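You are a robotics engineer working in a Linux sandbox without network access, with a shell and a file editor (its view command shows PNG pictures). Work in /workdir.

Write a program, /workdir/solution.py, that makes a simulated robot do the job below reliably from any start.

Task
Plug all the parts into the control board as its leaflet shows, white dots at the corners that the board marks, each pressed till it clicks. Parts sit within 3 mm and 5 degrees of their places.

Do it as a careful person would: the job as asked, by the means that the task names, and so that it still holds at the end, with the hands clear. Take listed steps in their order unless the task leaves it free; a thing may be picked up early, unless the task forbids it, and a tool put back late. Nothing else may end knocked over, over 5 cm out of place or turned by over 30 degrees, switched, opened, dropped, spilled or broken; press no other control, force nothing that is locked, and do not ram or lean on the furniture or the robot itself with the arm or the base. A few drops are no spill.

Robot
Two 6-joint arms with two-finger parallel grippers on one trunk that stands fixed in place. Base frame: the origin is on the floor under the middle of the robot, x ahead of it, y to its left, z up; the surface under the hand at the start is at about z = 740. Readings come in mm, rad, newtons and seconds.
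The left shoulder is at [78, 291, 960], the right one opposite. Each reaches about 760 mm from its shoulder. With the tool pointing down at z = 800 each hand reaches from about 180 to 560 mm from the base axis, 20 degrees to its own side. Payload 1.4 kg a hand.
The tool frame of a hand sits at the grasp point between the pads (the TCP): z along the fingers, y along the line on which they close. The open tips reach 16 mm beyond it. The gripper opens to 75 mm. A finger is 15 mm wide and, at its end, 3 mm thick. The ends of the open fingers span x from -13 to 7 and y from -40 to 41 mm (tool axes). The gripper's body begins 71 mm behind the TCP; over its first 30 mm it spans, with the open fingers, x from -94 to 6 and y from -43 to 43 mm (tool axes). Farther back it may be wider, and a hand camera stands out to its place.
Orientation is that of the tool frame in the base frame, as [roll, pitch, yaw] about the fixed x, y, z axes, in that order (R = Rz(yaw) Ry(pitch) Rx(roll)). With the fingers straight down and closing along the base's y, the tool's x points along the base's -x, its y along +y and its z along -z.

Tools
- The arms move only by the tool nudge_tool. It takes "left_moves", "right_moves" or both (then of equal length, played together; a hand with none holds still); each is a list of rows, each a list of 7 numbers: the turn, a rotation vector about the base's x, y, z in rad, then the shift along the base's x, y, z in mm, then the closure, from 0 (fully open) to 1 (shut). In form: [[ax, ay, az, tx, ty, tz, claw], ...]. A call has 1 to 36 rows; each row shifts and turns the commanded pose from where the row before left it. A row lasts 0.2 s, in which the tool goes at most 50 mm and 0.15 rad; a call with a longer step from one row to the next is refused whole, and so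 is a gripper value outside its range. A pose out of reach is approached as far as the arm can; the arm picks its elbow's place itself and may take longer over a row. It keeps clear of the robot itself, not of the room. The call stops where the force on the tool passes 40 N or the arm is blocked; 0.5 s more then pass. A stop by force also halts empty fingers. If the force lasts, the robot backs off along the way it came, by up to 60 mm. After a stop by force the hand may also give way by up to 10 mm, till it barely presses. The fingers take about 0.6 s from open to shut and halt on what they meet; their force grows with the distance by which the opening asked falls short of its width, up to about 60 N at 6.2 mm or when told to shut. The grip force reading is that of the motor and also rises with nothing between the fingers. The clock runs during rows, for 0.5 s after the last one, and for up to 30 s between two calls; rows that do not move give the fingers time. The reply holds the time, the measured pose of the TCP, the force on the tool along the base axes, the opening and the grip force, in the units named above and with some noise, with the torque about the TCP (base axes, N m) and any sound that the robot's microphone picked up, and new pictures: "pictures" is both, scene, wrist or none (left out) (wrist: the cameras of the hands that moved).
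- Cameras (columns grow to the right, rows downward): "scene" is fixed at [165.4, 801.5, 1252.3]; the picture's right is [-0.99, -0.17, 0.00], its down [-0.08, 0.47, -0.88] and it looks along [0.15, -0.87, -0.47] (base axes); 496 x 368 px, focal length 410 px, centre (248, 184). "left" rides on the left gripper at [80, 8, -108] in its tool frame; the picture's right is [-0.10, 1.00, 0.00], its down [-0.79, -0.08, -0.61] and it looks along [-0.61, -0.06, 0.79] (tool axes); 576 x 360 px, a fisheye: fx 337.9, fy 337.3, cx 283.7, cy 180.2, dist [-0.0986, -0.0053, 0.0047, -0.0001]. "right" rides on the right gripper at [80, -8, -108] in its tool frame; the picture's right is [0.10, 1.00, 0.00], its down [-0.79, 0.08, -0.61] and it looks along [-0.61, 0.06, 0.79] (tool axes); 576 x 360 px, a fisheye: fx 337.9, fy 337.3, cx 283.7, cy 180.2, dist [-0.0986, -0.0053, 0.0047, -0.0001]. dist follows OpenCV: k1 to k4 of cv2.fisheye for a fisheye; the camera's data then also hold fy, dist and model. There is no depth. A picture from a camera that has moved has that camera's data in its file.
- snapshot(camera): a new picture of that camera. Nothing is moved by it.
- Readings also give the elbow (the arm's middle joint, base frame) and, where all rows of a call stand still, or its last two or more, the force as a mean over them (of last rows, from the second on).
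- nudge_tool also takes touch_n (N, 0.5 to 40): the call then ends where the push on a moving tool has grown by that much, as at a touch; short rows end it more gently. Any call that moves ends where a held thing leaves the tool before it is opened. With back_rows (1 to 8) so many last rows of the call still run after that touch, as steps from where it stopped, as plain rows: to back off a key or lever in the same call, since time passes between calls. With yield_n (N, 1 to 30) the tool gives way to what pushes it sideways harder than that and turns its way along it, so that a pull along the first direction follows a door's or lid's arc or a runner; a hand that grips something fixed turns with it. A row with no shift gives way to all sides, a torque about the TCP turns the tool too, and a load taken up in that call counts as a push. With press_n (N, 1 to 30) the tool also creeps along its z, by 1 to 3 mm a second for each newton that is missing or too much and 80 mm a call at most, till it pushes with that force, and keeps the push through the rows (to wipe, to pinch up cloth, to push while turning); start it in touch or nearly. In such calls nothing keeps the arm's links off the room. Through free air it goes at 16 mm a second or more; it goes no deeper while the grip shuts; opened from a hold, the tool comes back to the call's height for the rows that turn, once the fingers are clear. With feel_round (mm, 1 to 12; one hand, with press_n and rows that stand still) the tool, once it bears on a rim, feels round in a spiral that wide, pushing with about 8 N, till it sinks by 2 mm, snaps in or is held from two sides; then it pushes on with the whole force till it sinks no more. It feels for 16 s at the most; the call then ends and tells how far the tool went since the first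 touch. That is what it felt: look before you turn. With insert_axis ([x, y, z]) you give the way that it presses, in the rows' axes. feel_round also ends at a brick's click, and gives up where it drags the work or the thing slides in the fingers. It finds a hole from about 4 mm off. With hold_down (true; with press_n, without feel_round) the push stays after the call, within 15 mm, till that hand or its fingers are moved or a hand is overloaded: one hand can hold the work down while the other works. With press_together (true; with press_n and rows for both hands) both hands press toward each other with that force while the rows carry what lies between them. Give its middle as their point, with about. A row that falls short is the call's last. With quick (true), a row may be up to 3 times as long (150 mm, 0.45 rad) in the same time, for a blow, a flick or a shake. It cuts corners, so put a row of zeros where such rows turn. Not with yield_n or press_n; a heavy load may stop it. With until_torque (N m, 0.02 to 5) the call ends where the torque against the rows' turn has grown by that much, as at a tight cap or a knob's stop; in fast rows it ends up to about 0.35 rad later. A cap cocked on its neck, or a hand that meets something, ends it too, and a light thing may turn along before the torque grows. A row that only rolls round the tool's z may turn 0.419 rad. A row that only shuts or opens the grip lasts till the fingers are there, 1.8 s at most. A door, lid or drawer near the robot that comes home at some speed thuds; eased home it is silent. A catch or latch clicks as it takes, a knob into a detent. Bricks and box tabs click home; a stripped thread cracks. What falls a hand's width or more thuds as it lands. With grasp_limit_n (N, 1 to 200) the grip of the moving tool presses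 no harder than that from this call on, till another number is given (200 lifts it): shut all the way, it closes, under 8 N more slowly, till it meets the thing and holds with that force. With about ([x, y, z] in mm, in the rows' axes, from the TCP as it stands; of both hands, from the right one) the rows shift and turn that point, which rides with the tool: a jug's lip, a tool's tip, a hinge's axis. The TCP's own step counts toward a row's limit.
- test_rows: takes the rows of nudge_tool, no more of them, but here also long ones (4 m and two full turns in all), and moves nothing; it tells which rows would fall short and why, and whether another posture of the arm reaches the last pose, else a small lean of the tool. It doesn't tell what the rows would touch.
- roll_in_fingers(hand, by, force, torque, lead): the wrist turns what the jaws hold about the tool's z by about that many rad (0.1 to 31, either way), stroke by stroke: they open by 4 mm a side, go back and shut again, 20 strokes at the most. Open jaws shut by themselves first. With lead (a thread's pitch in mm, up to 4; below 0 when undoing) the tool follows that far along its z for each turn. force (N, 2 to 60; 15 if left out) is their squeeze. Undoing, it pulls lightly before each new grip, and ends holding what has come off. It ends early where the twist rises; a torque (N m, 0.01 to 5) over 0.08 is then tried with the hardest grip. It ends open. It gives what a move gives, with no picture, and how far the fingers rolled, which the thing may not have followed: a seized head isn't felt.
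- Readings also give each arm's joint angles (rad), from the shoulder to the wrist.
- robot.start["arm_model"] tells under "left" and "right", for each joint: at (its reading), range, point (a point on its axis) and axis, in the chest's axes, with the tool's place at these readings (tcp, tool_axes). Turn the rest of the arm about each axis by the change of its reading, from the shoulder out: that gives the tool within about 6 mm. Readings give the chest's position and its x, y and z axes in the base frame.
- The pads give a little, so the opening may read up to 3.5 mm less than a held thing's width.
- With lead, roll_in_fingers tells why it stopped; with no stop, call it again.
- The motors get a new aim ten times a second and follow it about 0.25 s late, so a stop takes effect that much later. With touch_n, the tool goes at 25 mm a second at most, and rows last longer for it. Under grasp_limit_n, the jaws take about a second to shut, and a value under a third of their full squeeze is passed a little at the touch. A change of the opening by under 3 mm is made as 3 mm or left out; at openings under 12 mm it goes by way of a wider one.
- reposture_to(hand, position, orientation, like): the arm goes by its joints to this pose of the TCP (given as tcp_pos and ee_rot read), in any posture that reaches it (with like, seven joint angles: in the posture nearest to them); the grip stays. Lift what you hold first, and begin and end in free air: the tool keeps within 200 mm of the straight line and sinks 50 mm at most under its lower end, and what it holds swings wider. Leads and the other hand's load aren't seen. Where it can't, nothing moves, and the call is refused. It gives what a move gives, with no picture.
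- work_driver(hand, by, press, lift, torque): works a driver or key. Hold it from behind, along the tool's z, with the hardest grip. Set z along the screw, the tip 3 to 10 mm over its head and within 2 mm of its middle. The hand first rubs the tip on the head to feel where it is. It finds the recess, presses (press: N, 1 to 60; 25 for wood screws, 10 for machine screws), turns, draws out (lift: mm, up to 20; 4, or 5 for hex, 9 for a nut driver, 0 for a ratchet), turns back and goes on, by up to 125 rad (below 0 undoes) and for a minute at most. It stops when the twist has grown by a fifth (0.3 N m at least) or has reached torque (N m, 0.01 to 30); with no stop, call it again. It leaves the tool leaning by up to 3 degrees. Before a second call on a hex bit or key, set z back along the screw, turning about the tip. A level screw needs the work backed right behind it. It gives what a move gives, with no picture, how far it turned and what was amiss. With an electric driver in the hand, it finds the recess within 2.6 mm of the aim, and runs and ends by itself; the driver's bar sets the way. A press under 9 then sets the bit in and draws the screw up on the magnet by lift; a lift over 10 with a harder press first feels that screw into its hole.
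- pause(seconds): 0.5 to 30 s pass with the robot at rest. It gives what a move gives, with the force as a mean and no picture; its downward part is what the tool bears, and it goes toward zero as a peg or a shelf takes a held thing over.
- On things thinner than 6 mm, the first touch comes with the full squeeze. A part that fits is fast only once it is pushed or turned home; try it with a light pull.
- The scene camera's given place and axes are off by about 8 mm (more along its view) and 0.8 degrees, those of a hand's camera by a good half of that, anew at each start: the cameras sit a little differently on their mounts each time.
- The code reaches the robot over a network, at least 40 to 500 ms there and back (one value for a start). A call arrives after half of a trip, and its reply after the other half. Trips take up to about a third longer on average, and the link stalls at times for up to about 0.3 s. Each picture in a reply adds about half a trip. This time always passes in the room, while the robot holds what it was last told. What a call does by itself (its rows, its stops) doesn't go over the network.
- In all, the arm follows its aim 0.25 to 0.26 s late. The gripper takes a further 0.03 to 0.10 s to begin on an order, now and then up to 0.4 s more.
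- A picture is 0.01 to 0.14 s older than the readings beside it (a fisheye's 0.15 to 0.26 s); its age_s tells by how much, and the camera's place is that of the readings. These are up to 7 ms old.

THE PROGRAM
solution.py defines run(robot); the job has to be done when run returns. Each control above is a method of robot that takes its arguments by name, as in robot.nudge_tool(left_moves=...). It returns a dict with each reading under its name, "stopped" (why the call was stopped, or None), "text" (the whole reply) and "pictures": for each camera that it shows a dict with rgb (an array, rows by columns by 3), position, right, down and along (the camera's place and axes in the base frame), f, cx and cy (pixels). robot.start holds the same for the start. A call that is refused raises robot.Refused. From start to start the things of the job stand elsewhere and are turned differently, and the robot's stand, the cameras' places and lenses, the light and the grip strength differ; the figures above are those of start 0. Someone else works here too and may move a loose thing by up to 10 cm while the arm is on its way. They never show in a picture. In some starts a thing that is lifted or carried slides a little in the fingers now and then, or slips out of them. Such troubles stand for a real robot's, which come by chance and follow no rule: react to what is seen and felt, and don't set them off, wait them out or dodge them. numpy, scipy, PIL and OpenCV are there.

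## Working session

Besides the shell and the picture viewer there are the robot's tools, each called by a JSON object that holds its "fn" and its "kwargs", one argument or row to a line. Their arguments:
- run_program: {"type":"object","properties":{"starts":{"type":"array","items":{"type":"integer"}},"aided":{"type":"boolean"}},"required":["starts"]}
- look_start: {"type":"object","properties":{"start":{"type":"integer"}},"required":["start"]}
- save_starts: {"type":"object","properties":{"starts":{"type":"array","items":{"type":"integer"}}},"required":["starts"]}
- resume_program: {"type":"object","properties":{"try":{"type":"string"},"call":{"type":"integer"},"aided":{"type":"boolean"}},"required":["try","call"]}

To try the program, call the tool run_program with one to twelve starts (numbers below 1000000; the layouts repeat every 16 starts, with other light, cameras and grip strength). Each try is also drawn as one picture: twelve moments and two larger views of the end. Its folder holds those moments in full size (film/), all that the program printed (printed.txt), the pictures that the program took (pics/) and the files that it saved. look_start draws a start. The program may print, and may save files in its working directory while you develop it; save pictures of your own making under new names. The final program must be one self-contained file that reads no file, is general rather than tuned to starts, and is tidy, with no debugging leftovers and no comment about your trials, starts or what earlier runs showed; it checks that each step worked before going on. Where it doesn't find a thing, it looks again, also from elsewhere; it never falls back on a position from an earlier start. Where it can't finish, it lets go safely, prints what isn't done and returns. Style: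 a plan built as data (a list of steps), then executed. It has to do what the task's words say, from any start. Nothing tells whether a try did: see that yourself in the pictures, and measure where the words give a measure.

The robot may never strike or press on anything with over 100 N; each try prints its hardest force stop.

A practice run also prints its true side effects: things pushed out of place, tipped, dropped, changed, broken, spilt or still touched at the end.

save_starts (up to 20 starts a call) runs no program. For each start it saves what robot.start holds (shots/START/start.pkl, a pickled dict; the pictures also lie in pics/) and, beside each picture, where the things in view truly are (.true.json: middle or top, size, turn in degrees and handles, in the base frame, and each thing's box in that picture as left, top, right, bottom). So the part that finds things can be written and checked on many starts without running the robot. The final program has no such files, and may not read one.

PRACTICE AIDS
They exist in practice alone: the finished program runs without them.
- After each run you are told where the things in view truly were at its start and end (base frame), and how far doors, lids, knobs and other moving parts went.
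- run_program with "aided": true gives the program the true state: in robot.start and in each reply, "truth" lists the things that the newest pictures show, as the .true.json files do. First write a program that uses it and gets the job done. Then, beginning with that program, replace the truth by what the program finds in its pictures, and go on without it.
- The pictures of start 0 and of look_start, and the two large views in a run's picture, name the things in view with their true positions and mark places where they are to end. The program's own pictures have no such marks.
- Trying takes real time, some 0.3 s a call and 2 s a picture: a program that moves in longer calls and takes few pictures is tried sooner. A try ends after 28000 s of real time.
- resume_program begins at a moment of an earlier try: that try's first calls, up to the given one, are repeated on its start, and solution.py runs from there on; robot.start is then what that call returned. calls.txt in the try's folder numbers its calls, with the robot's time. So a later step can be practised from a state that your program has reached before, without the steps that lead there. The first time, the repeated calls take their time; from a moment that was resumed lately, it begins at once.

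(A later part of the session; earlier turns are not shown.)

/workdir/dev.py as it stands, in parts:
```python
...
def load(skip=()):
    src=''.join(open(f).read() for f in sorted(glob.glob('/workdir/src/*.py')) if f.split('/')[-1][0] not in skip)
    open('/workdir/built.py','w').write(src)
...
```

```bash
cd /workdir; cat src/a_head.py src/b_shapes.py src/c_model.py src/d_render.py
```

```text
"""Plugs the fifteen loose parts into the control board in the order of its leaflet.

Lengths are in mm. Poses are 4 x 4 matrices. The bench frame has its origin on the blue mat under
the middle of the board, x away from the robot, y to its left and z up.
"""
import functools
import itertools
from collections import namedtuple

import cv2
import numpy as np
from scipy.optimize import least_squares
from scipy.spatial.transform import Rotation

DEG = np.pi / 180


# ---------------------------------------------------------------- poses

def turn(vector):
    return cv2.Rodrigues(np.array(vector, float))[0]


def turn_vector(rotation):
    return Rotation.from_matrix(rotation).as_rotvec()


def pose(rotation=None, place=(0, 0, 0)):
    result = np.eye(4)
    if rotation is not None:
        result[:3, :3] = rotation
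    result[:3, 3] = place
    return result


def shift(x=0.0, y=0.0, z=0.0):
    return pose(None, (x, y, z))


def spin(axis, degrees):
    return pose(turn(np.eye(3)["xyz".index(axis)] * degrees * DEG))


def inverse(frame):
    return pose(frame[:3, :3].T, -frame[:3, :3].T @ frame[:3, 3])


def carry(frame, points):
    return np.asarray(points, float) @ frame[:3, :3].T + frame[:3, 3]


def moved(frame, twist):
    """The frame turned about its own origin and shifted, both along the outer axes."""
    return pose(turn(twist[:3]) @ frame[:3, :3], frame[:3, 3] + twist[3:])


def twist_between(start, end):
    return np.r_[turn_vector(end[:3, :3] @ start[:3, :3].T), end[:3, 3] - start[:3, 3]]


def apart(a, b):
    """Distance in mm and angle in degrees between two poses."""
    twist = twist_between(a, b)
    return np.linalg.norm(twist[3:]), np.linalg.norm(twist[:3]) / DEG


# ---------------------------------------------------------------- shapes

class Shape:
    """A rigid set of boxes and upright cylinders: (material, x range, y range, z range, round)."""

    def __init__(self, solids):
        self.materials = np.array([MATERIALS.index(s[0]) for s in solids])
        self.low = np.array([[r[0] for r in s[1:4]] for s in solids], float)
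        self.high = np.array([[r[1] for r in s[1:4]] for s in solids], float)
        self.round = [len(s) > 4 for s in solids]
        steps = np.array(list(itertools.product((0, 0.5, 1), repeat=3)))
        self.lattice = self.low[:, None] + steps * (self.high - self.low)[:, None]


def box(material, x, y, size_x, size_y, bottom, top):
    return material, (x - size_x / 2, x + size_x / 2), (y - size_y / 2, y + size_y / 2), (bottom, top)


def cylinder(material, x, y, diameter, bottom, top):
    return box(material, x, y, diameter, diameter, bottom, top) + (True,)


def walls(material, x, y, size_x, size_y, thickness, bottom, top):
    """Four walls round an opening of the given size."""
    return [solid for side in (-1, 1) for solid in (
        box(material, x + side * (size_x + thickness) / 2, y, thickness, size_y + 2 * thickness, bottom, top),
        box(material, x, y + side * (size_y + thickness) / 2, size_x, thickness, bottom, top))]


PALETTE = dict(void=(120, 120, 120), table=(200, 203, 200), cutting=(45, 90, 75), mat=(72, 110, 160),
               wood=(170, 130, 80), plate=(85, 88, 92), pcb=(44, 104, 70), black=(40, 41, 44),
               white=(225, 228, 230), print=(130, 165, 150), green=(60, 150, 75), orange=(225, 130, 45),
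               grey=(110, 115, 125), metal=(150, 150, 152), yellow=(215, 180, 35), red=(205, 50, 50),
               blue=(35, 60, 150))
MATERIALS = list(PALETTE)
COLOURS = np.array(list(PALETTE.values()), float)

# ---------------------------------------------------------------- the bench

TABLE, BOARD_TOP, RIM = -8.0, 17.6, 8.0
MAT = (-179.5, 159.5), (-299, 300)
Socket = namedtuple("Socket", "x y size_x size_y material dotted print_width")
SOCKETS = {
    "CPU": Socket(-44, -36, 18.2, 44.2, "black", True, 11),
    "DRV A": Socket(4, 16, 16.2, 22.3, "black", True, 17),
    "DRV B": Socket(4, -20, 16.2, 22.3, "black", True, 17),
    "5 V": Socket(4, -56, 21.1, 15.1, "black", True, 8),
    "RX": Socket(4, -90, 13.2, 21.1, "black", True, 7.5),
    "K1": Socket(4, 88, 13.2, 20.4, "black", False, 7),
    "K2": Socket(4, 52, 13.2, 20.4, "black", False, 7),
    "SENSORS": Socket(46, -70, 9.5, 32.1, "grey", True, 24),
    "POWER": Socket(46, -8, 9.5, 24.4, "orange", True, 20),
    "MOTOR B": Socket(46, 46, 9.5, 17.0, "green", True, 22),
    "MOTOR A": Socket(46, 88, 9.5, 17.0, "green", True, 22),
    "50 A": Socket(-44, 12, 4.7, 26.6, "white", False, 11),
    "40 A": Socket(-44, 50, 4.7, 26.6, "white", False, 11),
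    "30 A": Socket(-44, 88, 4.7, 26.6, "white", False, 11),
}
SHAFT = (-44, -88)
HOLDERS = [(110, 216, 18.2, 44.6), (45, 165.7, 15.3, 21.6), (45, 246, 13.4, 21.3), (-25.2, 165.7, 16.4, 22.5),
           (-25.2, 246, 16.4, 22.5), (-95.3, 165.7, 20.6, 13.4), (-95.3, 246, 13.5, 20.4),
           (110, -209.3, 9, 31.5), (40, -169.6, 9, 16.3), (40, -249.3, 9, 16.3), (-27.6, -169.6, 9, 23.8),
           (-94.6, -174.7, 4.5, 26.6), (-94.6, -254.4, 4.5, 26.6), (-150, -174.7, 4.5, 26.6)]


def bench_solids():
    solids = [("table", (-215, 330), (-560, 560), (-38, TABLE - 1)),
              ("cutting", (-201, 169), (-308, 308), (TABLE - 1, TABLE + 1)),
              ("wood", *MAT, (TABLE + 1, -3)), ("mat", *MAT, (-3, 0)),
              box("plate", 0, 0, 152, 232, 0, 7.8), box("black", 0, 0, 132, 212, 7.8, BOARD_TOP - 2),
              box("pcb", 0, 0, 140, 220, BOARD_TOP - 2, BOARD_TOP),
              box("print", 63, 20, 3.5, 61, BOARD_TOP, BOARD_TOP + 0.05),
              box("metal", *SHAFT, 12.7, 12.7, BOARD_TOP, BOARD_TOP + 7),
              cylinder("metal", *SHAFT, 5.8, BOARD_TOP, BOARD_TOP + 22)]
    for s in SOCKETS.values():
        solids += walls(s.material, s.x, s.y, s.size_x, s.size_y, 2, BOARD_TOP, BOARD_TOP + RIM)
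        solids.append(box("print", s.x - s.size_x / 2 - 5.7, s.y, 3.8, s.print_width, BOARD_TOP, BOARD_TOP + 0.05))
        if s.dotted:
            solids.append(cylinder("white", s.x - s.size_x / 2 - 3.7, s.y + s.size_y / 2 + 4.2, 5,
                                   BOARD_TOP, BOARD_TOP + 0.1))
    for holder in HOLDERS:
        solids += walls("black", *holder, 7, 0, 7.9)
    return solids


BENCH = (Shape(bench_solids()), np.eye(4))


# ---------------------------------------------------------------- drawing what a camera should see

class Lens:
    """The fisheye of a hand camera."""

    def __init__(self, picture):
        self.focus = np.array([picture["f"], picture["fy"]])
        self.centre = np.array([picture["cx"], picture["cy"]])
        self.dist = np.r_[picture["dist"][::-1], 1.0]
        self.size = np.array(picture["rgb"].shape[1::-1])
        self.grids = {}

    def project(self, points):
        radius = np.hypot(points[..., 0], points[..., 1]) + 1e-9
        angle = np.minimum(np.arctan2(radius, points[..., 2]), 1.6)
        bent = angle * np.polyval(self.dist, angle * angle)
        return points[..., :2] * (bent / radius)[..., None] * self.focus + self.centre

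    def rays(self, pixels):
        flat = (pixels - self.centre) / self.focus
        bent = np.linalg.norm(flat, axis=-1) + 1e-9
        angles = np.linspace(0, 1.6, 2000)
        angle = np.interp(bent, angles * np.polyval(self.dist, angles ** 2), angles)
        return np.concatenate([flat * (np.sin(angle) / bent)[..., None], np.cos(angle)[..., None]], -1)

    def grid(self, scale):
        """Per pixel of the scaled picture: a jittered ray, and how the pixel follows a point at distance 1."""
        if scale not in self.grids:
            width, height = (self.size * scale).astype(int)
            pixels = np.stack(np.meshgrid(np.arange(width), np.arange(height)), -1)
            jitter = (pixels @ [[0.7549, 0.5698], [0.5698, 0.2451]]) % 1
            rays = self.rays((pixels + jitter) / scale - 0.5)
            slope = np.stack([self.project(rays + e * 1e-4) - self.project(rays) for e in np.eye(3)], -1)
            self.grids[scale] = rays.astype(np.float32), (slope * 1e4 * scale).astype(np.float32)
        return self.grids[scale]


def enter_box(origin, rays, low, high):
    """Distance at which each ray enters the box (inf where it misses) and the axis of that face."""
    a = [(low[k] - origin[k]) / rays[k] for k in range(3)]
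    b = [(high[k] - origin[k]) / rays[k] for k in range(3)]
    x, y, z = map(np.minimum, a, b)
    near = np.maximum(np.maximum(x, y), z)
    far = functools.reduce(np.minimum, map(np.maximum, a, b))
    return np.where((near < far) & (near > 0), near, np.inf), np.where(z == near, 2, y == near)


def enter_cylinder(origin, rays, low, high):
    x, y = origin[0] - (low[0] + high[0]) / 2, origin[1] - (low[1] + high[1]) / 2
    square = rays[0] ** 2 + rays[1] ** 2
    middle = -(x * rays[0] + y * rays[1]) / square
    half = np.sqrt(np.maximum(middle ** 2 - (x * x + y * y - ((high[0] - low[0]) / 2) ** 2) / square, 0))
    a, b = (low[2] - origin[2]) / rays[2], (high[2] - origin[2]) / rays[2]
    cap = np.minimum(a, b)
    near, far = np.maximum(cap, middle - half), np.minimum(np.maximum(a, b), middle + half)
    return np.where((near < far) & (near > 0), near, np.inf), 2 * (cap == near)


Drawing = namedtuple("Drawing", "face depth body material upward")


def draw(lens, camera, bodies, window, scale):
    """Casts the rays of a window (left, top, right, bottom) at (shape, pose) pairs.

    Gives each pixel's face and depth, and each face's body, material and slope. Face 0 is the void.
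    """
    left, top, right, bottom = (int(edge * scale) for edge in window)
    rays = lens.grid(scale)[0][top:bottom, left:right]
    face = np.zeros(rays.shape[:2], np.int32)
    depth = np.full(rays.shape[:2], 1e4, np.float32)
    owners, materials, upward = [-1], [0], [0.0]
    for index, (shape, frame) in enumerate(bodies):
        view = inverse(camera) @ frame
        pixels = (lens.project(carry(view, shape.lattice)) + 0.5) * scale - (left, top)
        low, high = pixels.min(1), pixels.max(1)
        pad = 1 + 0.04 * (high - low).max(1, keepdims=True)
        low, high = (np.clip(edge, 0, face.shape[::-1]).astype(int) for edge in (low - pad, high + pad + 1))
        seen = np.flatnonzero((high > low).all(1))
        if not len(seen):
            continue
        first, last = low[seen].min(0), high[seen].max(0)
        patch = rays[first[1]:last[1], first[0]:last[0]]
        local = (view[:3, :3].T.astype(np.float32) @ patch.reshape(-1, 3).T + 1e-9).reshape(3, *patch.shape[:2])
        origin = inverse(view)[:3, 3].tolist()
        for k in seen:
            (u0, v0), (u1, v1) = low[k], high[k]
            part = local[:, v0 - first[1]:v1 - first[1], u0 - first[0]:u1 - first[0]]
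            enter = enter_cylinder if shape.round[k] else enter_box
            distance, axis = enter(origin, part, shape.low[k].tolist(), shape.high[k].tolist())
            nearer = distance < depth[v0:v1, u0:u1]
            np.copyto(depth[v0:v1, u0:u1], distance, where=nearer)
            np.copyto(face[v0:v1, u0:u1], axis + len(owners), where=nearer)
            owners += [index] * 3
            materials += [shape.materials[k]] * 3
            upward += list(frame[2, :3] * np.where(origin > shape.low[k], 1, -1))
    return Drawing(face, depth, np.array(owners), np.array(materials), np.array(upward))
```

```bash
cd /workdir; cat src/e_compare.py src/f_kin.py; cat fitlib.py bm.py km.py km2.py
```

```text
# ---------------------------------------------------------------- comparing a picture with a drawing

def blur(image, sigma):
    if sigma < 4:
        return cv2.GaussianBlur(image, (0, 0), sigma)
    size = image.shape[1::-1]
    small = cv2.resize(image, (size[0] // 4 + 1, size[1] // 4 + 1), interpolation=cv2.INTER_AREA)
    return cv2.resize(cv2.GaussianBlur(small, (0, 0), sigma / 4), size)


class Shot:
    """A picture of a hand camera, white-balanced, with the pixels that the robot does not hide."""

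    def __init__(self, lens, rgb, clear, softness=0.9, balance=1.0):
        self.lens, self.softness = lens, softness
        self.image = rgb.astype(np.float32) * np.float32(balance)
        self.clear = clear.astype(np.float32)
        self.whole = (0, 0, *lens.size)
        self.scaled = {}

    def patch(self, window, scale):
        if scale not in self.scaled:
            method = cv2.INTER_AREA if scale < 1 else cv2.INTER_LINEAR
            self.scaled[scale] = [cv2.resize(layer, None, fx=scale, fy=scale, interpolation=method)
                                  for layer in (self.image, self.clear)]
        left, top, right, bottom = (int(edge * scale) for edge in window)
        return [layer[top:bottom, left:right] for layer in self.scaled[scale]]


def nominal_colours(drawing):
    light = np.interp(drawing.upward, (-1, 0, 1), (0.3, 0.52, 1.0))
    return (COLOURS[drawing.material] * light[:, None]).astype(np.float32)


def paint(shot, drawing, window, scale, smooth, reach):
    """Colours a drawing like the picture: one colour for like faces, and slowly changing light.

    Gives the smoothed picture, the coloured drawing and the trust in each pixel.
    """
    image, clear = shot.patch(window, scale)
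    image = blur(image, smooth)
    sigma = np.hypot(smooth, shot.softness * scale)
    clear = cv2.erode(clear * (drawing.face > 0), np.ones((2 * int(sigma) + 3,) * 2))
    colours = nominal_colours(drawing)
    kinds = (drawing.body * len(MATERIALS) + drawing.material) * 3 + np.arange(len(colours)) % 3
    kinds = np.unique(kinds, return_inverse=True)[1]
    groups, trust = kinds[drawing.face].ravel(), clear
    for step in range(3):
        model, weight = blur(colours[drawing.face], sigma), cv2.merge([trust + 1e-4] * 3)
        model *= blur(image * weight, reach) / blur(model * weight, reach)
        error = blur(cv2.transform((image - model) ** 2, np.ones((1, 3))), 1.5)
        trust = clear / (1 + error / (1500 if step < 2 else 500))
        if step < 2:
            seen, drawn = (np.stack([np.bincount(groups, layer.ravel(), kinds.max() + 1)
                                     for layer in cv2.split(blur(source * weight, sigma))], 1)
                           for source in (image, model))
            colours *= np.clip((seen + 400) / (drawn + 400), 0.5, 2)[kinds].astype(np.float32)
    return image, model, trust


def pull(shot, camera, bodies, movers, pivot, window, scale, smooth=0.8, reach=8):
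    """Normal equations for the twist about the pivot that brings the moving bodies onto the picture.

    Also gives how well their edges agree with it, from 0 to 1.
    """
    drawing = draw(shot.lens, camera, bodies, window, scale)
    image, model, trust = paint(shot, drawing, window, scale, smooth, reach)
    kernel = np.ones((2 * int(1.5 * np.hypot(smooth, shot.softness * scale) + 0.5) + 1,) * 2)
    moving = np.isin(drawing.body, movers)[drawing.face]
    depth = cv2.erode(np.where(moving, drawing.depth, np.float32(1e4)), kernel)
    hidden = cv2.erode(np.where(moving, np.float32(1e4), drawing.depth), kernel) < depth - 8
    along_u, along_v = (cv2.Sobel(model, -1, a, 1 - a, scale=1 / 8) for a in (1, 0))
    strength = cv2.transform(along_u ** 2 + along_v ** 2, np.ones((1, 3)))
    rows, columns = np.nonzero((strength > 6) & (trust > 0.01) & (depth < 2000) & ~hidden)
    if len(rows) < 30:
        return np.zeros((6, 6)), np.zeros(6), 0.0
    rays, slopes = (g[rows + int(window[1] * scale), columns + int(window[0] * scale)] for g in shot.lens.grid(scale))
    depth, weight = depth[rows, columns, None], trust[rows, columns, None]
    slopes = slopes @ camera[:3, :3].T / depth[..., None]
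    arms = carry(camera, rays * depth) - pivot
    flow = np.concatenate([np.cross(arms[:, None], slopes), slopes], -1)
    gradient = np.stack([along_u[rows, columns], along_v[rows, columns]], -1)
    jacobian = (-gradient @ flow).reshape(-1, 6)
    weighted = jacobian * np.repeat(weight, 3, 0)
    seen = np.stack([cv2.Sobel(image, -1, a, 1 - a, scale=1 / 8)[rows, columns] for a in (1, 0)], -1)
    norms = [np.sqrt((g ** 2).sum((1, 2)) + 4) for g in (gradient, seen)]
    agreement = np.average((gradient * seen).sum((1, 2)) / norms[0] / norms[1], weights=np.minimum(norms[0], 20))
    noise = 3000 * max(scale, 1) ** 2
    return (weighted.T @ jacobian / noise, weighted.T @ (image - model)[rows, columns].ravel() / noise, agreement)


def locate_camera(shot, guess, bodies, doubt, scales=(0.5, 0.5, 1, 1)):
    """Moves a guess of the camera's pose until the bench fits the picture.

    doubt is the guess's spread in degrees and mm. Gives the pose, the information that the picture
    holds about it and the agreement.
    """
    prior = np.diag(np.repeat([1 / (doubt[0] * DEG) ** 2, 1 / doubt[1] ** 2], 3))
    camera = guess
    for scale in scales:
        information, gradient, agreement = pull(shot, camera, bodies, range(len(bodies)), camera[:3, 3],
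                                                shot.whole, scale)
        step = np.linalg.solve(information + prior, -gradient - prior @ twist_between(guess, camera))
        camera = moved(camera, step * (1.5 if scale < 1 else 1.15))
    return camera, information, agreement


def tones(image):
    """Greenness, blueness and darkness: what tells the board, the mat and the holders apart."""
    red, green, blue = cv2.split(np.log(image + 15))
    return cv2.merge([2 * (green - red), 2 * (blue - green), np.clip(4.3 - np.maximum(green, blue), 0, 0.5) * 2])


def search_camera(shot, guess, bodies, reach):
    """Locates a camera whose guess may be off by some degrees, and by reach mm along the table."""
    cell = 5
    floor = np.stack([*np.mgrid[-260:240:cell, -400:400:cell], np.full((100, 160), 10)], -1)

    def from_above(image, camera):
        pixels = shot.lens.project(carry(inverse(camera), floor)).astype(np.float32)
        return cv2.remap(image, pixels, None, cv2.INTER_LINEAR)

    above = shift(z=700) @ spin("x", 180) @ spin("z", 90)
    drawing = draw(shot.lens, above, bodies, shot.whole, 1)
    plan = blur(from_above(tones(nominal_colours(drawing)[drawing.face]), above), 1)
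    margin = int(reach / cell)
    plan = cv2.copyMakeBorder(plan - blur(plan, 12), *[margin] * 4, cv2.BORDER_CONSTANT)
    seen, guesses = cv2.merge([tones(blur(shot.image, 2)), shot.clear]), []
    for roll, pitch, yaw in itertools.product((-4, 0, 4), repeat=3):
        camera = moved(guess, np.r_[roll, pitch, yaw, 0, 0, 0] * DEG)
        view = from_above(seen, camera)
        weight = view[..., 3:] * (np.linalg.norm(floor - camera[:3, 3], axis=-1) < 2.5 * camera[2, 3])[..., None]
        weight, view = np.repeat(weight, 3, 2), view[..., :3]
        view = (view - blur(view * weight, 12) / (blur(weight, 12) + 1e-3)) * weight
        scores = cv2.matchTemplate(plan, view, cv2.TM_CCORR)
        scores /= np.sqrt(cv2.matchTemplate(plan ** 2, weight, cv2.TM_CCORR).clip(0) * (view ** 2).sum()) + 10
        _, score, _, (column, row) = cv2.minMaxLoc(scores)
        guesses.append((score, shift((row - margin) * cell, (column - margin) * cell) @ camera))
    guesses.sort(key=lambda entry: -entry[0])
    rough = [locate_camera(shot, camera, bodies, (6, 30), (0.25,) * 5 + (0.5,) * 3) for _, camera in guesses[:4]]
    return locate_camera(shot, max(rough, key=lambda fit: fit[2])[0], bodies, (3, 10), (0.5, 0.5, 0.5, 1, 1, 1))


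# ---------------------------------------------------------------- the arm's joints

JOINT_LOW = np.array([-2.58, -1.53, 0.30, -1.53, -1.53, -2.05])
JOINT_HIGH = np.array([2.58, 2.05, 3.05, 1.53, 1.53, 2.05])
JOINT_AXES = np.array([(0, 0, 1), (0, 1, 0), (0, 1, 0), (0, 1, 0), (-1, 0, 0), (0, 0, 1)], float)
JOINT_STEPS = np.array([(0, 0, 0), (20, 0, 0), (0, 0, 264), (-60, 0, 245), (0, 0, 74), (0, 0, 0)], float)
WRIST_TO_TOOL = np.array([44, 0, 166.3])
SHOULDER = {"left": np.array([60, 300, 960.0]), "right": np.array([60, -300, 960.0])}
SIDE = {"left": 1, "right": -1}


def joints_for(side, tools):
    """Joint angles for tool poses in the base frame (one or a stack), elbow up; nan where out of reach."""
    axes = tools[..., :3, :3]
    x, y, z = np.moveaxis(tools[..., :3, 3] - axes @ WRIST_TO_TOOL - SHOULDER[side], -1, 0)
    swing = np.arctan2(y, x)
    cos, sin = np.cos(swing)[..., None], np.sin(swing)[..., None]
    outward = cos * axes[..., 0, :] + sin * axes[..., 1, :]
    across = cos * axes[..., 1, :] - sin * axes[..., 0, :]
    pitch = np.arctan2(outward[..., 2], axes[..., 2, 2]) % (2 * np.pi)
    reach, height = np.hypot(x, y) - 20 - 74 * np.sin(pitch), z - 74 * np.cos(pitch)
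    upper, fore = 264, np.hypot(60, 245)
    bend = (reach ** 2 + height ** 2 - upper ** 2 - fore ** 2) / (2 * upper * fore)
    bend = np.arccos(np.where(np.abs(bend) < 1, bend, np.nan))
    shoulder = np.arctan2(reach, height) - np.arctan2(fore * np.sin(bend), upper + fore * np.cos(bend))
    elbow = bend + np.arctan2(60, 245)
    return np.stack([swing, shoulder, elbow, pitch - shoulder - elbow, np.arcsin(across[..., 2].clip(-1, 1)),
                     np.arctan2(across[..., 0], across[..., 1])], -1)


def slack(side, tools):
    """How far the tightest joint is from its end, in rad; -1 where out of reach."""
    joints = joints_for(side, tools)
    return np.nan_to_num(np.minimum(joints - JOINT_LOW, JOINT_HIGH - joints).min(-1), nan=-1)


def chain(side, joints):
    """The frames of the six links and of the tool."""
    frames, frame = [], pose(None, SHOULDER[side])
    for step, axis, angle in zip(JOINT_STEPS, JOINT_AXES, joints):
        frame = frame @ pose(turn(axis * angle), step)
        frames.append(frame)
    return frames + [frame @ pose(None, WRIST_TO_TOOL)]
from dev import *
def keyed(d,bodies):
    return ((d.body+1)*64+d.material)*3+np.arange(len(d.body))%3
def colour_table(shot,d,win,sc,smooth,reach):
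    image,model,trust=paint(shot,d,win,sc,smooth,reach)
    k=keyed(d,None); tab=np.zeros((64*3*40,3),np.float32); tab[k]=nominal_colours(d)
    sig=np.hypot(smooth,shot.softness*sc); g=k[d.face].ravel()
    for it in range(4):
        m=blur(tab[k][d.face],sig); w=cv2.merge([trust+1e-4]*3); gain=blur(image*w,reach*2)/blur(m*w,reach*2)
        a,b=(np.stack([np.bincount(g,l.ravel(),len(tab)) for l in cv2.split(blur(s*w,sig))],1) for s in (model,m*gain))
        tab*=((a+100)/(b+100)).astype(np.float32)
    m=blur(tab[k][d.face],sig); gain=blur(model*w,reach)/blur(m*w,reach)
    return image,model,trust,tab,gain,sig
def system(shot,camera,make,par,names,twists,win,sc,step=0.5,smooth=1.0,reach=8):
    """make(par,twist)->(camera,bodies). returns H,g over names+twists"""
    cam0,b0=make(par,np.zeros(6)); d=draw(shot.lens,cam0,b0,win,sc)
    image,model,trust,tab,gain,sig=colour_table(shot,d,win,sc,smooth,reach)
    sw=np.sqrt(trust)[...,None]; cols=[]
    def pic(cam,b,w):
        dd=draw(shot.lens,cam,b,w,sc); c=tab[keyed(dd,b)]; z=c.sum(1)==0; c[z]=nominal_colours(dd)[z]
        return blur(c[dd.face],sig)
    from scipy import sparse
    N=image.size; idx=np.arange(N).reshape(image.shape)
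    def col(a,b,w,h):
        dlt=(pic(*a,w)-pic(*b,w))/(2*h); sl=np.s_[int((w[1]-win[1])*sc):int((w[3]-win[1])*sc),int((w[0]-win[0])*sc):int((w[2]-win[0])*sc)]
        v=dlt*gain[sl]*sw[sl]; m=np.abs(v*h)>0.05
        return sparse.csc_matrix((v[m],idx[sl][m],[0,m.sum()]),shape=(N,1))
    for n in names:
        a=make({**par,n:par[n]+step},np.zeros(6)); b=make({**par,n:par[n]-step},np.zeros(6)); pts=[]
        for (s1,f1),(s2,f2) in zip(a[1],b[1]):
            if s1 is s2 and (f1==f2).all(): continue
            ch=(np.abs(carry(f1,s1.lattice)-carry(f2,s2.lattice)).max((1,2))>1e-6); pts.append(carry(inverse(cam0)@f1,s1.lattice[ch]).reshape(-1,3))
        pts=np.concatenate(pts) if pts else np.zeros((0,3))
        if len(pts):
            uv=shot.lens.project(pts); lo=np.clip(uv.min(0)-8,win[:2],win[2:]).astype(int); hi=np.clip(uv.max(0)+9,win[:2],win[2:]).astype(int)
        if not len(pts) or (hi-lo).min()<4: cols.append(sparse.csc_matrix((N,1))); continue
        cols.append(col(a,b,(*lo,*hi),step))
    for t in twists:
        cols.append(col(make(par,np.array(t)),make(par,-np.array(t)),win,1))
    J=sparse.hstack(cols).tocsc(); r=((image-model)*sw).ravel()
    return (J.T@J).toarray()/3000/sc**2,J.T@r/3000/sc**2
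def schur(H,g,n):
    W=H[:n,n:]@np.linalg.inv(H[n:,n:]+1e-3*np.eye(len(H)-n)); return H[:n,:n]-W@H[n:,:n],g[:n]-W@g[n:]
from dev import *
B=dict(z=19.,rim=7.7,wall=1.5,plate=6.,nh=8.,nw=6.,thick=1.6,xn=-44.,xm=4.,xf=46.,dot=4.6,mx0=-180.,mx1=160.,my0=-300.,my1=300.,cx0=-202.,cx1=165.,cy0=-305.,cy1=305.,tx=-220.,potw=13.,poth=7.,sh=22.,shd=6.,py=110.,px=70.)
SO=dict(f1=('white','xn',88,6,27.5,0),f2=('white','xn',50,6,27.5,0),f3=('white','xn',12,6,27.5,0),cpu=('black','xn',-37,19,45,1),
 k1=('black','xm',88,15,21,0),k2=('black','xm',52,15,21,0),d1=('black','xm',16,17.5,22.5,1),d2=('black','xm',-20,17.5,22.5,1),reg=('black','xm',-56,22.5,15.5,1),rx=('black','xm',-90,14.5,20.5,1),
 t1=('green','xf',88,10.5,18,1),t2=('green','xf',47,10.5,18,1),t3=('orange','xf',-8.5,10.5,25.5,1),t4=('grey','xf',-70,10.5,33,1))
DOT=dict(t1=(38,100.9),t2=(38,60.3),t3=(38,8.1),t4=(38,-50.1),d1=(-8.2,31),d2=(-8,-5.2),reg=(-10.5,-44.9),rx=(-6.6,-75.8),cpu=(-57.2,-10.4))
for k,v in SO.items(): B[k+'y'],B[k+'a'],B[k+'b']=map(float,v[2:5])
for k,v in DOT.items(): B[k+'dx'],B[k+'dy']=v
B['poty']=-88.5
NE=[(110,220,20,47),(45,168,18,23),(45,248,16,22),(-27,168,18,23),(-27,248,16,22),(-95,168,22,16),(-95,248,14,21),(110,-208,11,34),(42,-168,11,18),(42,-248,11,18),(-27,-168,11,26),(-94,-172,6,28),(-94,-250,6,28),(-149,-172,6,28)]
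for i,n in enumerate(NE):
    for a,v in zip('xyab',n): B[f'n{i}{a}']=float(v)
def bench(B):
    z=B['z']
    S=[('table',(B['tx'],330),(-560,560),(-40,-10)),('cutting',(B['cx0'],B['cx1']),(B['cy0'],B['cy1']),(-10,-8)),('wood',(B['mx0'],B['mx1']),(B['my0'],B['my1']),(-8,-3)),('mat',(B['mx0'],B['mx1']),(B['my0'],B['my1']),(-3,0)),
       box('plate',0,0,152,232,0,B['plate']),box('pcb',0,0,2*B['px'],2*B['py'],z-B['thick'],z)]
    for k,v in SO.items(): S+=walls(v[0],B[v[1]],B[k+'y'],B[k+'a'],B[k+'b'],B['wall'],z,z+B['rim'])
    for k in DOT: S.append(cylinder('white',B[k+'dx'],B[k+'dy'],B['dot'],z,z+.1))
    for k,(x,w) in dict(f1=(-52.5,11),f2=(-52.5,11),f3=(-52.5,11),cpu=(-58.8,11),k1=(-8.7,7),k2=(-8.7,7),d1=(-9.7,17),d2=(-9.7,17),reg=(-12,8),rx=(-7.8,7.5),t1=(35.8,22),t2=(35.8,22),t3=(36,20),t4=(36,24)).items():
        S.append(box('label',x,B[k+'y'],3.8,w,z,z+.05))
    S.append(box('label',63,20,3.5,61,z,z+.05))
    S+=[box('metal',B['xn'],B['poty'],B['potw'],B['potw'],z,z+B['poth']),cylinder('metal',B['xn'],B['poty'],B['shd'],z,z+B['sh'])]
    for i in range(len(NE)): S+=walls('black',*[B[f'n{i}{a}'] for a in 'xyab'],B['nw'],0,B['nh'])
    return Shape(S)
V=views('004_start0'); P=[e['r']['pictures'][e['side']] for e in V]; lens=Lens(P[0]); FM,=pickle.load(open('fm.pkl','rb'))
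vig=np.hypot(*(np.indices((360,576))-np.array([180,284])[:,None,None]))<315
def shot(i): return Shot(lens,P[i]['rgb'],(FM[V[i]['side']]==0)&vig,0.6 if V[i]['side']=='left' else 1.4)
if __name__=='__main__':
    C,I=pickle.load(open('ba2.pkl','rb')); bod=[(bench(B),np.eye(4))]; ims=[]
    for i in I[:8]:
        c=pose(C[i][0],C[i][1]+[0,0,19]); s=shot(i); t=time.time()
        c2,H,a=locate_camera(s,c,bod,(3,10)); t=time.time()-t
        c3,H,a3=locate_camera(s,moved(c,np.array([.02,-.015,.01,2,2,-2])),bod,(3,10),(.25,.25,.25,.5,.5,1,1))
        print(i,np.round(apart(c,c2),2),np.round(apart(c2,c3),2),round(a,2),round(a3,2),round(t,2),np.sqrt(np.diag(np.linalg.inv(H)))*([57]*3+[1]*3))
        ims.append(overlay(lens,P[i]['rgb'],c2,bod))
    mont.mont(ims[:2],1,1.3,'v/a.png')
from bm import *
_,cams=pickle.load(open('bm2.pkl','rb'))
import os
if not os.path.exists('cams.pkl'):
    out=[]
    for i in range(99):
        c=cams[i]
        if i==47: c=search_camera(shot(i),shift(-415,-30,-748)@campose(P[i]),[BENCH],80)[0]
        out.append(locate_camera(shot(i),c,[BENCH],(3,10),(.5,.5,1,1,1,1)))
    pickle.dump(out,open('cams.pkl','wb'))
F=pickle.load(open('cams.pkl','rb'))
MASS=[(1,1.4,(0,0,130)),(2,1.0,(-50,0,120)),(3,.45,(0,0,50)),(4,.4,(0,0,0)),(5,.9,(0,0,70))]
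def torques(side,q):
    fr=chain(side,q); t=np.zeros(6)
    for k,m,c in MASS:
        p=carry(fr[k],c)
        for j in range(k+1): t[j]+=(fr[j][:3,:3]@JOINT_AXES[j])@np.cross(p-fr[j][:3,3],[0,0,-9.81e-3*m])
    return t
if __name__=='__main__':
  for side in('left','right'):
    I=[i for i in range(99) if V[i]['side']==side and F[i][2]>0.55]
    M=[inverse(toolpose(V[i]['r'],side))@campose(P[i]) for i in I]
    M=pose(Rotation.from_matrix([m[:3,:3] for m in M]).mean().as_matrix(),np.mean([m[:3,3] for m in M],0)); print(M)
    Q=np.array([joints_for(side,campose(P[i])@inverse(M)) for i in I]); QC=np.array([joints_for(side,pose(V[i]['cR'],V[i]['cp'])) for i in I])
    QP=np.array([joints_for(side,pose(V[i-1]['cR'],V[i-1]['cp'])) for i in I])
    T=np.array([torques(side,q) for q in Q]); dirs=np.sign(QC-QP)
    print('cmd err deg, by dir',np.degrees(((QC-Q)*dirs)[1:].mean(0)),np.degrees(((QC-Q)*dirs)[1:].std(0)),'mean',np.degrees((QC-Q).mean(0)))
    for use in ('o','om','omc','omcb','omcd','omcg','omcs','omcgbsd','omcgbsdB'):
        def res(x):
            o,m,c,b,g,d,B_,s=x.reshape(8,6); out=[]
            for k,i in enumerate(I):
                q=Q[k]+DEG*(o+c*T[k]*('c'in use)+b*np.tanh(T[k]/0.05)*('b'in use)+g*Q[k]*('g'in use)+d*dirs[k]*('d'in use)+s*np.sin(2*Q[k])*('s' in use))
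                cam=shift(-415,-30,-748)@pose(turn(B_[:3]*DEG*('B'in use)),B_[3:]*('B'in use))@chain(side,q)[-1]@M@pose(turn(m[:3]*DEG*('m'in use)),m[3:]*('m'in use))
                out.append(twist_between(cam,F[i][0])*([1/DEG*3]*3+[1]*3))
            return np.r_[np.ravel(out),x*0.1]
        r=least_squares(res,np.zeros(48),loss='soft_l1',f_scale=1.5); e=r.fun[:-48].reshape(-1,6)
        print(side,use,'rms deg',np.sqrt((e[:,:3]**2).mean(0))/3,'mm',np.sqrt((e[:,3:]**2).mean(0)))
        if use in('omc','omcgbsdB'): print(dict(zip('omcbgdBs',np.round(r.x.reshape(8,6),2).tolist())))
from km import *
def jq(r,side):
    a=r[side+'_joint angles']; s=SIDE[side]; return np.array([-s*a[0],a[1],a[3],a[4],s*(a[5]-np.pi/2),-s*a[6]])
def feats(side,q,cam,dirs):
    fr=chain(side,q); T=torques(side,q); p=cam[:3,3]
    tw=lambda w,o:np.r_[w*DEG,np.cross(w*DEG,p-o)]
    J=np.array([tw(fr[j][:3,:3]@JOINT_AXES[j],fr[j][:3,3]) for j in range(6)])
    tr=lambda R:np.c_[np.zeros((3,3)),R.T]
    f=dict(o=(J,2),m=(np.r_[[tw(w,p) for w in cam[:3,:3].T],tr(cam[:3,:3])*7],.6),c=(J*(T/np.array([1,5,4,1,1,.3]))[:,None],1),
      B=(np.r_[[tw(w,SHOULDER[side]) for w in np.eye(3)],tr(np.eye(3))*5],1),b=(J*np.tanh(T/0.1)[:,None],.5),d=(J*dirs[:,None],.2),g=(J*(q-[0,.9,1.2,.9,0,0])[:,None],1),
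      s=(np.r_[J*np.sin(2*q)[:,None],J*np.cos(2*q)[:,None]],.5),S=(np.r_[J*np.sin(q)[:,None],J*np.cos(q)[:,None]],1),l=(np.concatenate([tr(fr[j][:3,:3]) for j in range(5)]),1.5),
      t=(np.array([tw(w,fr[j][:3,3]) for j in range(5) for w in fr[j][:3,:3].T]),.3))
    return f
W=np.array([1/DEG*4]*3+[1]*3)
for side in('left','right'):
    I=[i for i in range(1,99) if V[i]['side']==side and F[i][2]>0.57 and i!=90]
    Q={i:jq(V[i]['r'],side) for i in range(99) if V[i]['side']==side}
    FT=[feats(side,Q[i],campose(P[i]),np.sign(Q[i]-Q.get(i-1,Q[i]))) for i in I]
    for f,i in zip(FT,I):
        e_=np.degrees(joints_for(side,pose(V[i]['cR'],V[i]['cp']))-joints_for(side,toolpose(V[i]['r'],side))); f['e']=(f['o'][0]*np.nan_to_num(e_)[:,None],.5); f['ee']=e_
    for use in ('omB','omBcd','omBce','omBcde'):
        A=np.array([np.concatenate([f[k][0]*f[k][1] for k in use]).T*W[:,None] for f in FT])
        y=np.array([twist_between(campose(P[i]),shift(415,30,748)@F[i][0])*W for i in I])
        if use=='omB':
            # remove second-order part through a nonlinear base fit
            def base(x,i):
                q=Q[i]; c=pose(None,SHOULDER[side])@pose(turn(x[12:15]*DEG),x[15:]*5)@pose(None,-SHOULDER[side])@chain(side,q+x[:6]*2*DEG)[-1]@inverse(chain(side,q)[-1])@campose(P[i])@pose(turn(x[6:9]*.6*DEG),x[9:12]*4.2)
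                return twist_between(c,shift(415,30,748)@F[i][0])*W
            r=least_squares(lambda x:np.r_[np.ravel([base(x,i) for i in I]),x*.5],np.zeros(18)); y2=r.fun[:-18].reshape(-1,6)+A@r.x
        y=y2; n=A.shape[2]; Af=A.reshape(-1,n); Hh=Af.T@Af+np.eye(n)*.25; x=np.linalg.solve(Hh,Af.T@y.ravel()); Hi=np.linalg.inv(Hh)
        e=np.array([np.linalg.solve(np.eye(6)-a@Hi@a.T,yy-a@x) for a,yy in zip(A,y)])
        print(side,len(I),'%-12s'%use,'LOO deg',np.sqrt((e[:,:3]**2).mean(0))/4,'mm',np.sqrt((e[:,3:]**2).mean(0)))
        if use=='omBcde':
            for i,ee in zip(I,e):
                if np.abs(ee).max()>2: print(i,ee,FT[I.index(i)]['ee'],len(V[i]['rows']),V[i]['r'][side+'_joint angles'])
            j=0
            for k in use: m=len(FT[0][k][0]); print('   ',k,x[j:j+m]*FT[0][k][1]); j+=m
```

View /workdir/start0/pics/000_scene.png

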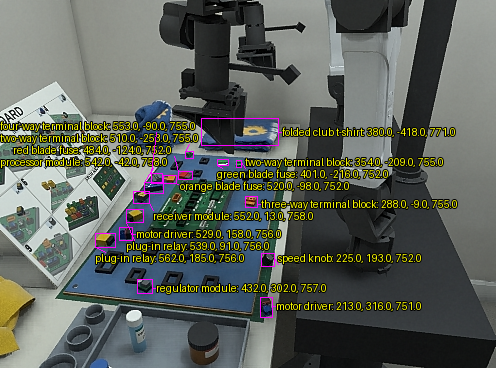

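```bash
cd /workdir; cat mont.py; ls runs/004_start0/pics | head -5; ls runs; cat solution.py; python3 -c "
import json
for t in json.load(open('shots/0/pics/000_scene.true.json')): print(t)
"; ls shots/0/pics
```

```text
import sys, cv2, numpy as np
def mont(files, cols, scale, out, labels=None):
    ims=[cv2.imread(f) if isinstance(f,str) else f for f in files]
    ims=[cv2.resize(i,None,fx=scale,fy=scale,interpolation=cv2.INTER_CUBIC) for i in ims]
    h=max(i.shape[0] for i in ims); w=max(i.shape[1] for i in ims)
    rows=(len(ims)+cols-1)//cols
    M=np.zeros((rows*h,cols*w,3),np.uint8)
    for k,i in enumerate(ims):
        r,c=divmod(k,cols); M[r*h:r*h+i.shape[0],c*w:c*w+i.shape[1]]=i
        if labels: cv2.putText(M,str(labels[k]),(c*w+3,r*h+14),0,0.5,(0,255,255),1)
    cv2.imwrite(out,M)
if __name__=='__main__':
    mont(sys.argv[4:],int(sys.argv[2]),float(sys.argv[3]),sys.argv[1])
000_left.json
000_left.png
000_right.json
000_right.png
000_scene.json
002_start5
003_start0
004_start0
import numpy as np
from scipy.spatial.transform import Rotation as Rot
DOWN=np.diag([-1.,1,-1])
def rv(v): return Rot.from_rotvec(v).as_matrix()
def Rz(a): return rv([0,0,np.radians(a)])
def Ry(a): return rv([0,np.radians(a),0])
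def Rx(a): return rv([np.radians(a),0,0])
LO=np.array([-2.583,-1.536,0.035,-1.536,-1.536,-2.059]);HI=np.array([3.019,2.059,3.054,1.536,1.536,2.059])
def ik(side,p,R):
    """q: yaw(ccw), shoulder, elbow, wrist pitch, wrist yaw, roll"""
    W=np.array(p)-R@[44,0,166.3]-[60,300*side,960]
    a=np.arctan2(W[1],W[0]); Q=rv([0,0,-a])@R; z=Q[:,2]
    b=np.arcsin(np.clip(z[1],-1,1)); th=np.arctan2(z[0],z[2])%(2*np.pi)
    r=np.hypot(W[0],W[1])-20-74*np.sin(th); h=W[2]-74*np.cos(th)
    L1,L2=264,np.hypot(60,245); c=(r*r+h*h-L1*L1-L2*L2)/(2*L1*L2)
    if abs(c)>1: return None
    e=np.arccos(c); s=np.arctan2(r,h)-np.arctan2(L2*np.sin(e),L1+L2*np.cos(e))
    e+=np.arctan2(60,245)
    M=(rv([0,th,0])@rv([-b,0,0])).T@Q
    return np.array([a,s,e,th-s-e,b,np.arctan2(M[1,0],M[0,0])])
def margin(side,p,R):
    q=ik(side,p,R)
    if q is None: return -1
    return min((q-LO).min(),(HI-q).min(),q[2]-0.24-0.15)
import pickle,time
class Arm:
    def __init__(s,robot,side,log):
        s.r=robot; s.side=side; s.sg=1 if side=='left' else -1; s.last=robot.start; s.claw=0.0; s.log=log
        s.p,s.R=s.meas()
    def meas(s):
        return np.array(s.last[s.side+'_tcp_pos']),Rot.from_euler('xyz',s.last[s.side+'_ee_rot']).as_matrix()
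    def rows(s,rows,**k):
        s.last=s.r.nudge_tool(**{s.side+'_moves':[[float(x) for x in r] for r in rows]},**k)
        for r in rows: s.p=s.p+r[3:6]; s.R=rv(r[:3])@s.R
        s.log.append(dict(side=s.side,cp=s.p,cR=s.R,rows=rows,k=k,r=s.last))
        for key in s.last:
            if 'reach' in key or 'short' in key: print('!!',key,s.last[key])
        if s.last['stopped']: print('stopped',s.last['stopped'])
        return s.last
    def path(s,p,R,step=40):
        d=np.array(p)-s.p; w=Rot.from_matrix(R@s.R.T).as_rotvec()
        n=int(max(1,np.ceil(np.linalg.norm(d)/step),np.ceil(np.linalg.norm(w)/0.14)))
        return n,d/n,w/n
    def ok(s,p,R):
        n,d,w=s.path(p,R)
        return n<33 and all(margin(s.sg,s.p+d*i,rv(w*i)@s.R)>0.06 for i in range(1,n+1))
    def go(s,p,R,step=40,still=2,**k):
        n,d,w=s.path(p,R,step)
        return s.rows([list(w)+list(d)+[s.claw]]*n+[[0]*6+[s.claw]]*still,**k)
def run(robot):
    log=[]; rng=np.random.default_rng(1)
    L=Arm(robot,'left',log); R=Arm(robot,'right',log)
    B=np.array([415,30,757.])
    parts=[t['centre'] for t in robot.start['truth'] if 't-shirt' not in t['name']]
    for A in (L,R):
        home=(A.p.copy(),A.R.copy())
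        if A is L: home=(np.array([290,400,980.]),A.R.copy())
        tg=[B+[rng.uniform(-60,60),rng.uniform(-30,110)*A.sg,0] for i in range(26)]
        tg+=[B+[rng.uniform(-150,100),rng.uniform(130,260)*A.sg,0] for i in range(10)]
        tg+=[np.array(p) for p in parts if (p[1]>0)==(A.sg>0) for i in range(3)]
        for i,t in enumerate(tg):
            for tr in range(300):
                Rt=Rz(rng.uniform(-100,100))@Ry(-rng.uniform(-25,35))@Rx(rng.uniform(-15,15))@DOWN
                d=rng.uniform(150,260) if i<36 else rng.uniform(130,170)
                a=rng.uniform(0.22,0.6)
                cam=t-Rt@[-np.sin(a),0,np.cos(a)]*d; p=cam-Rt@[80,0,-108]
                low=min((p+Rt@v)[2] for v in ([0,40,16],[0,-40,16],[-94,50,-71],[-94,-50,-71],[95,0,-95]))
                pts=np.array([p+Rt@v for v in ([0,0,16],[-94,0,-71],[95,0,-95])])
                if low>800 and pts[:,0].max()<640 and pts[:,1].max()<340 and pts[:,1].min()>-300 and pts[:,0].min()>200 and margin(A.sg,p,Rt)>0.1:
                    up=A.p+[0,0,max(0,850-A.p[2])]
                    if A.ok(p,Rt):
                        n,dd,w=A.path(p,Rt)
                        if min((A.p+dd*j+rv(w*j)@A.R@v)[2] for j in range(n) for v in ([0,40,16],[0,-40,16],[-94,50,-71],[-94,-50,-71],[95,0,-95]))>795: break
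            else:
                print('skip',i); continue
            A.go(p,Rt,still=3,pictures='wrist')
        A.go(A.p+[0,0,60],A.R); A.go(*home)
    pickle.dump(log,open('log.pkl','wb'))
time_s
things
000_left.json
000_left.png
000_left.true.json
000_right.json
000_right.png
000_right.true.json
000_scene.json
000_scene.png
000_scene.true.json
```

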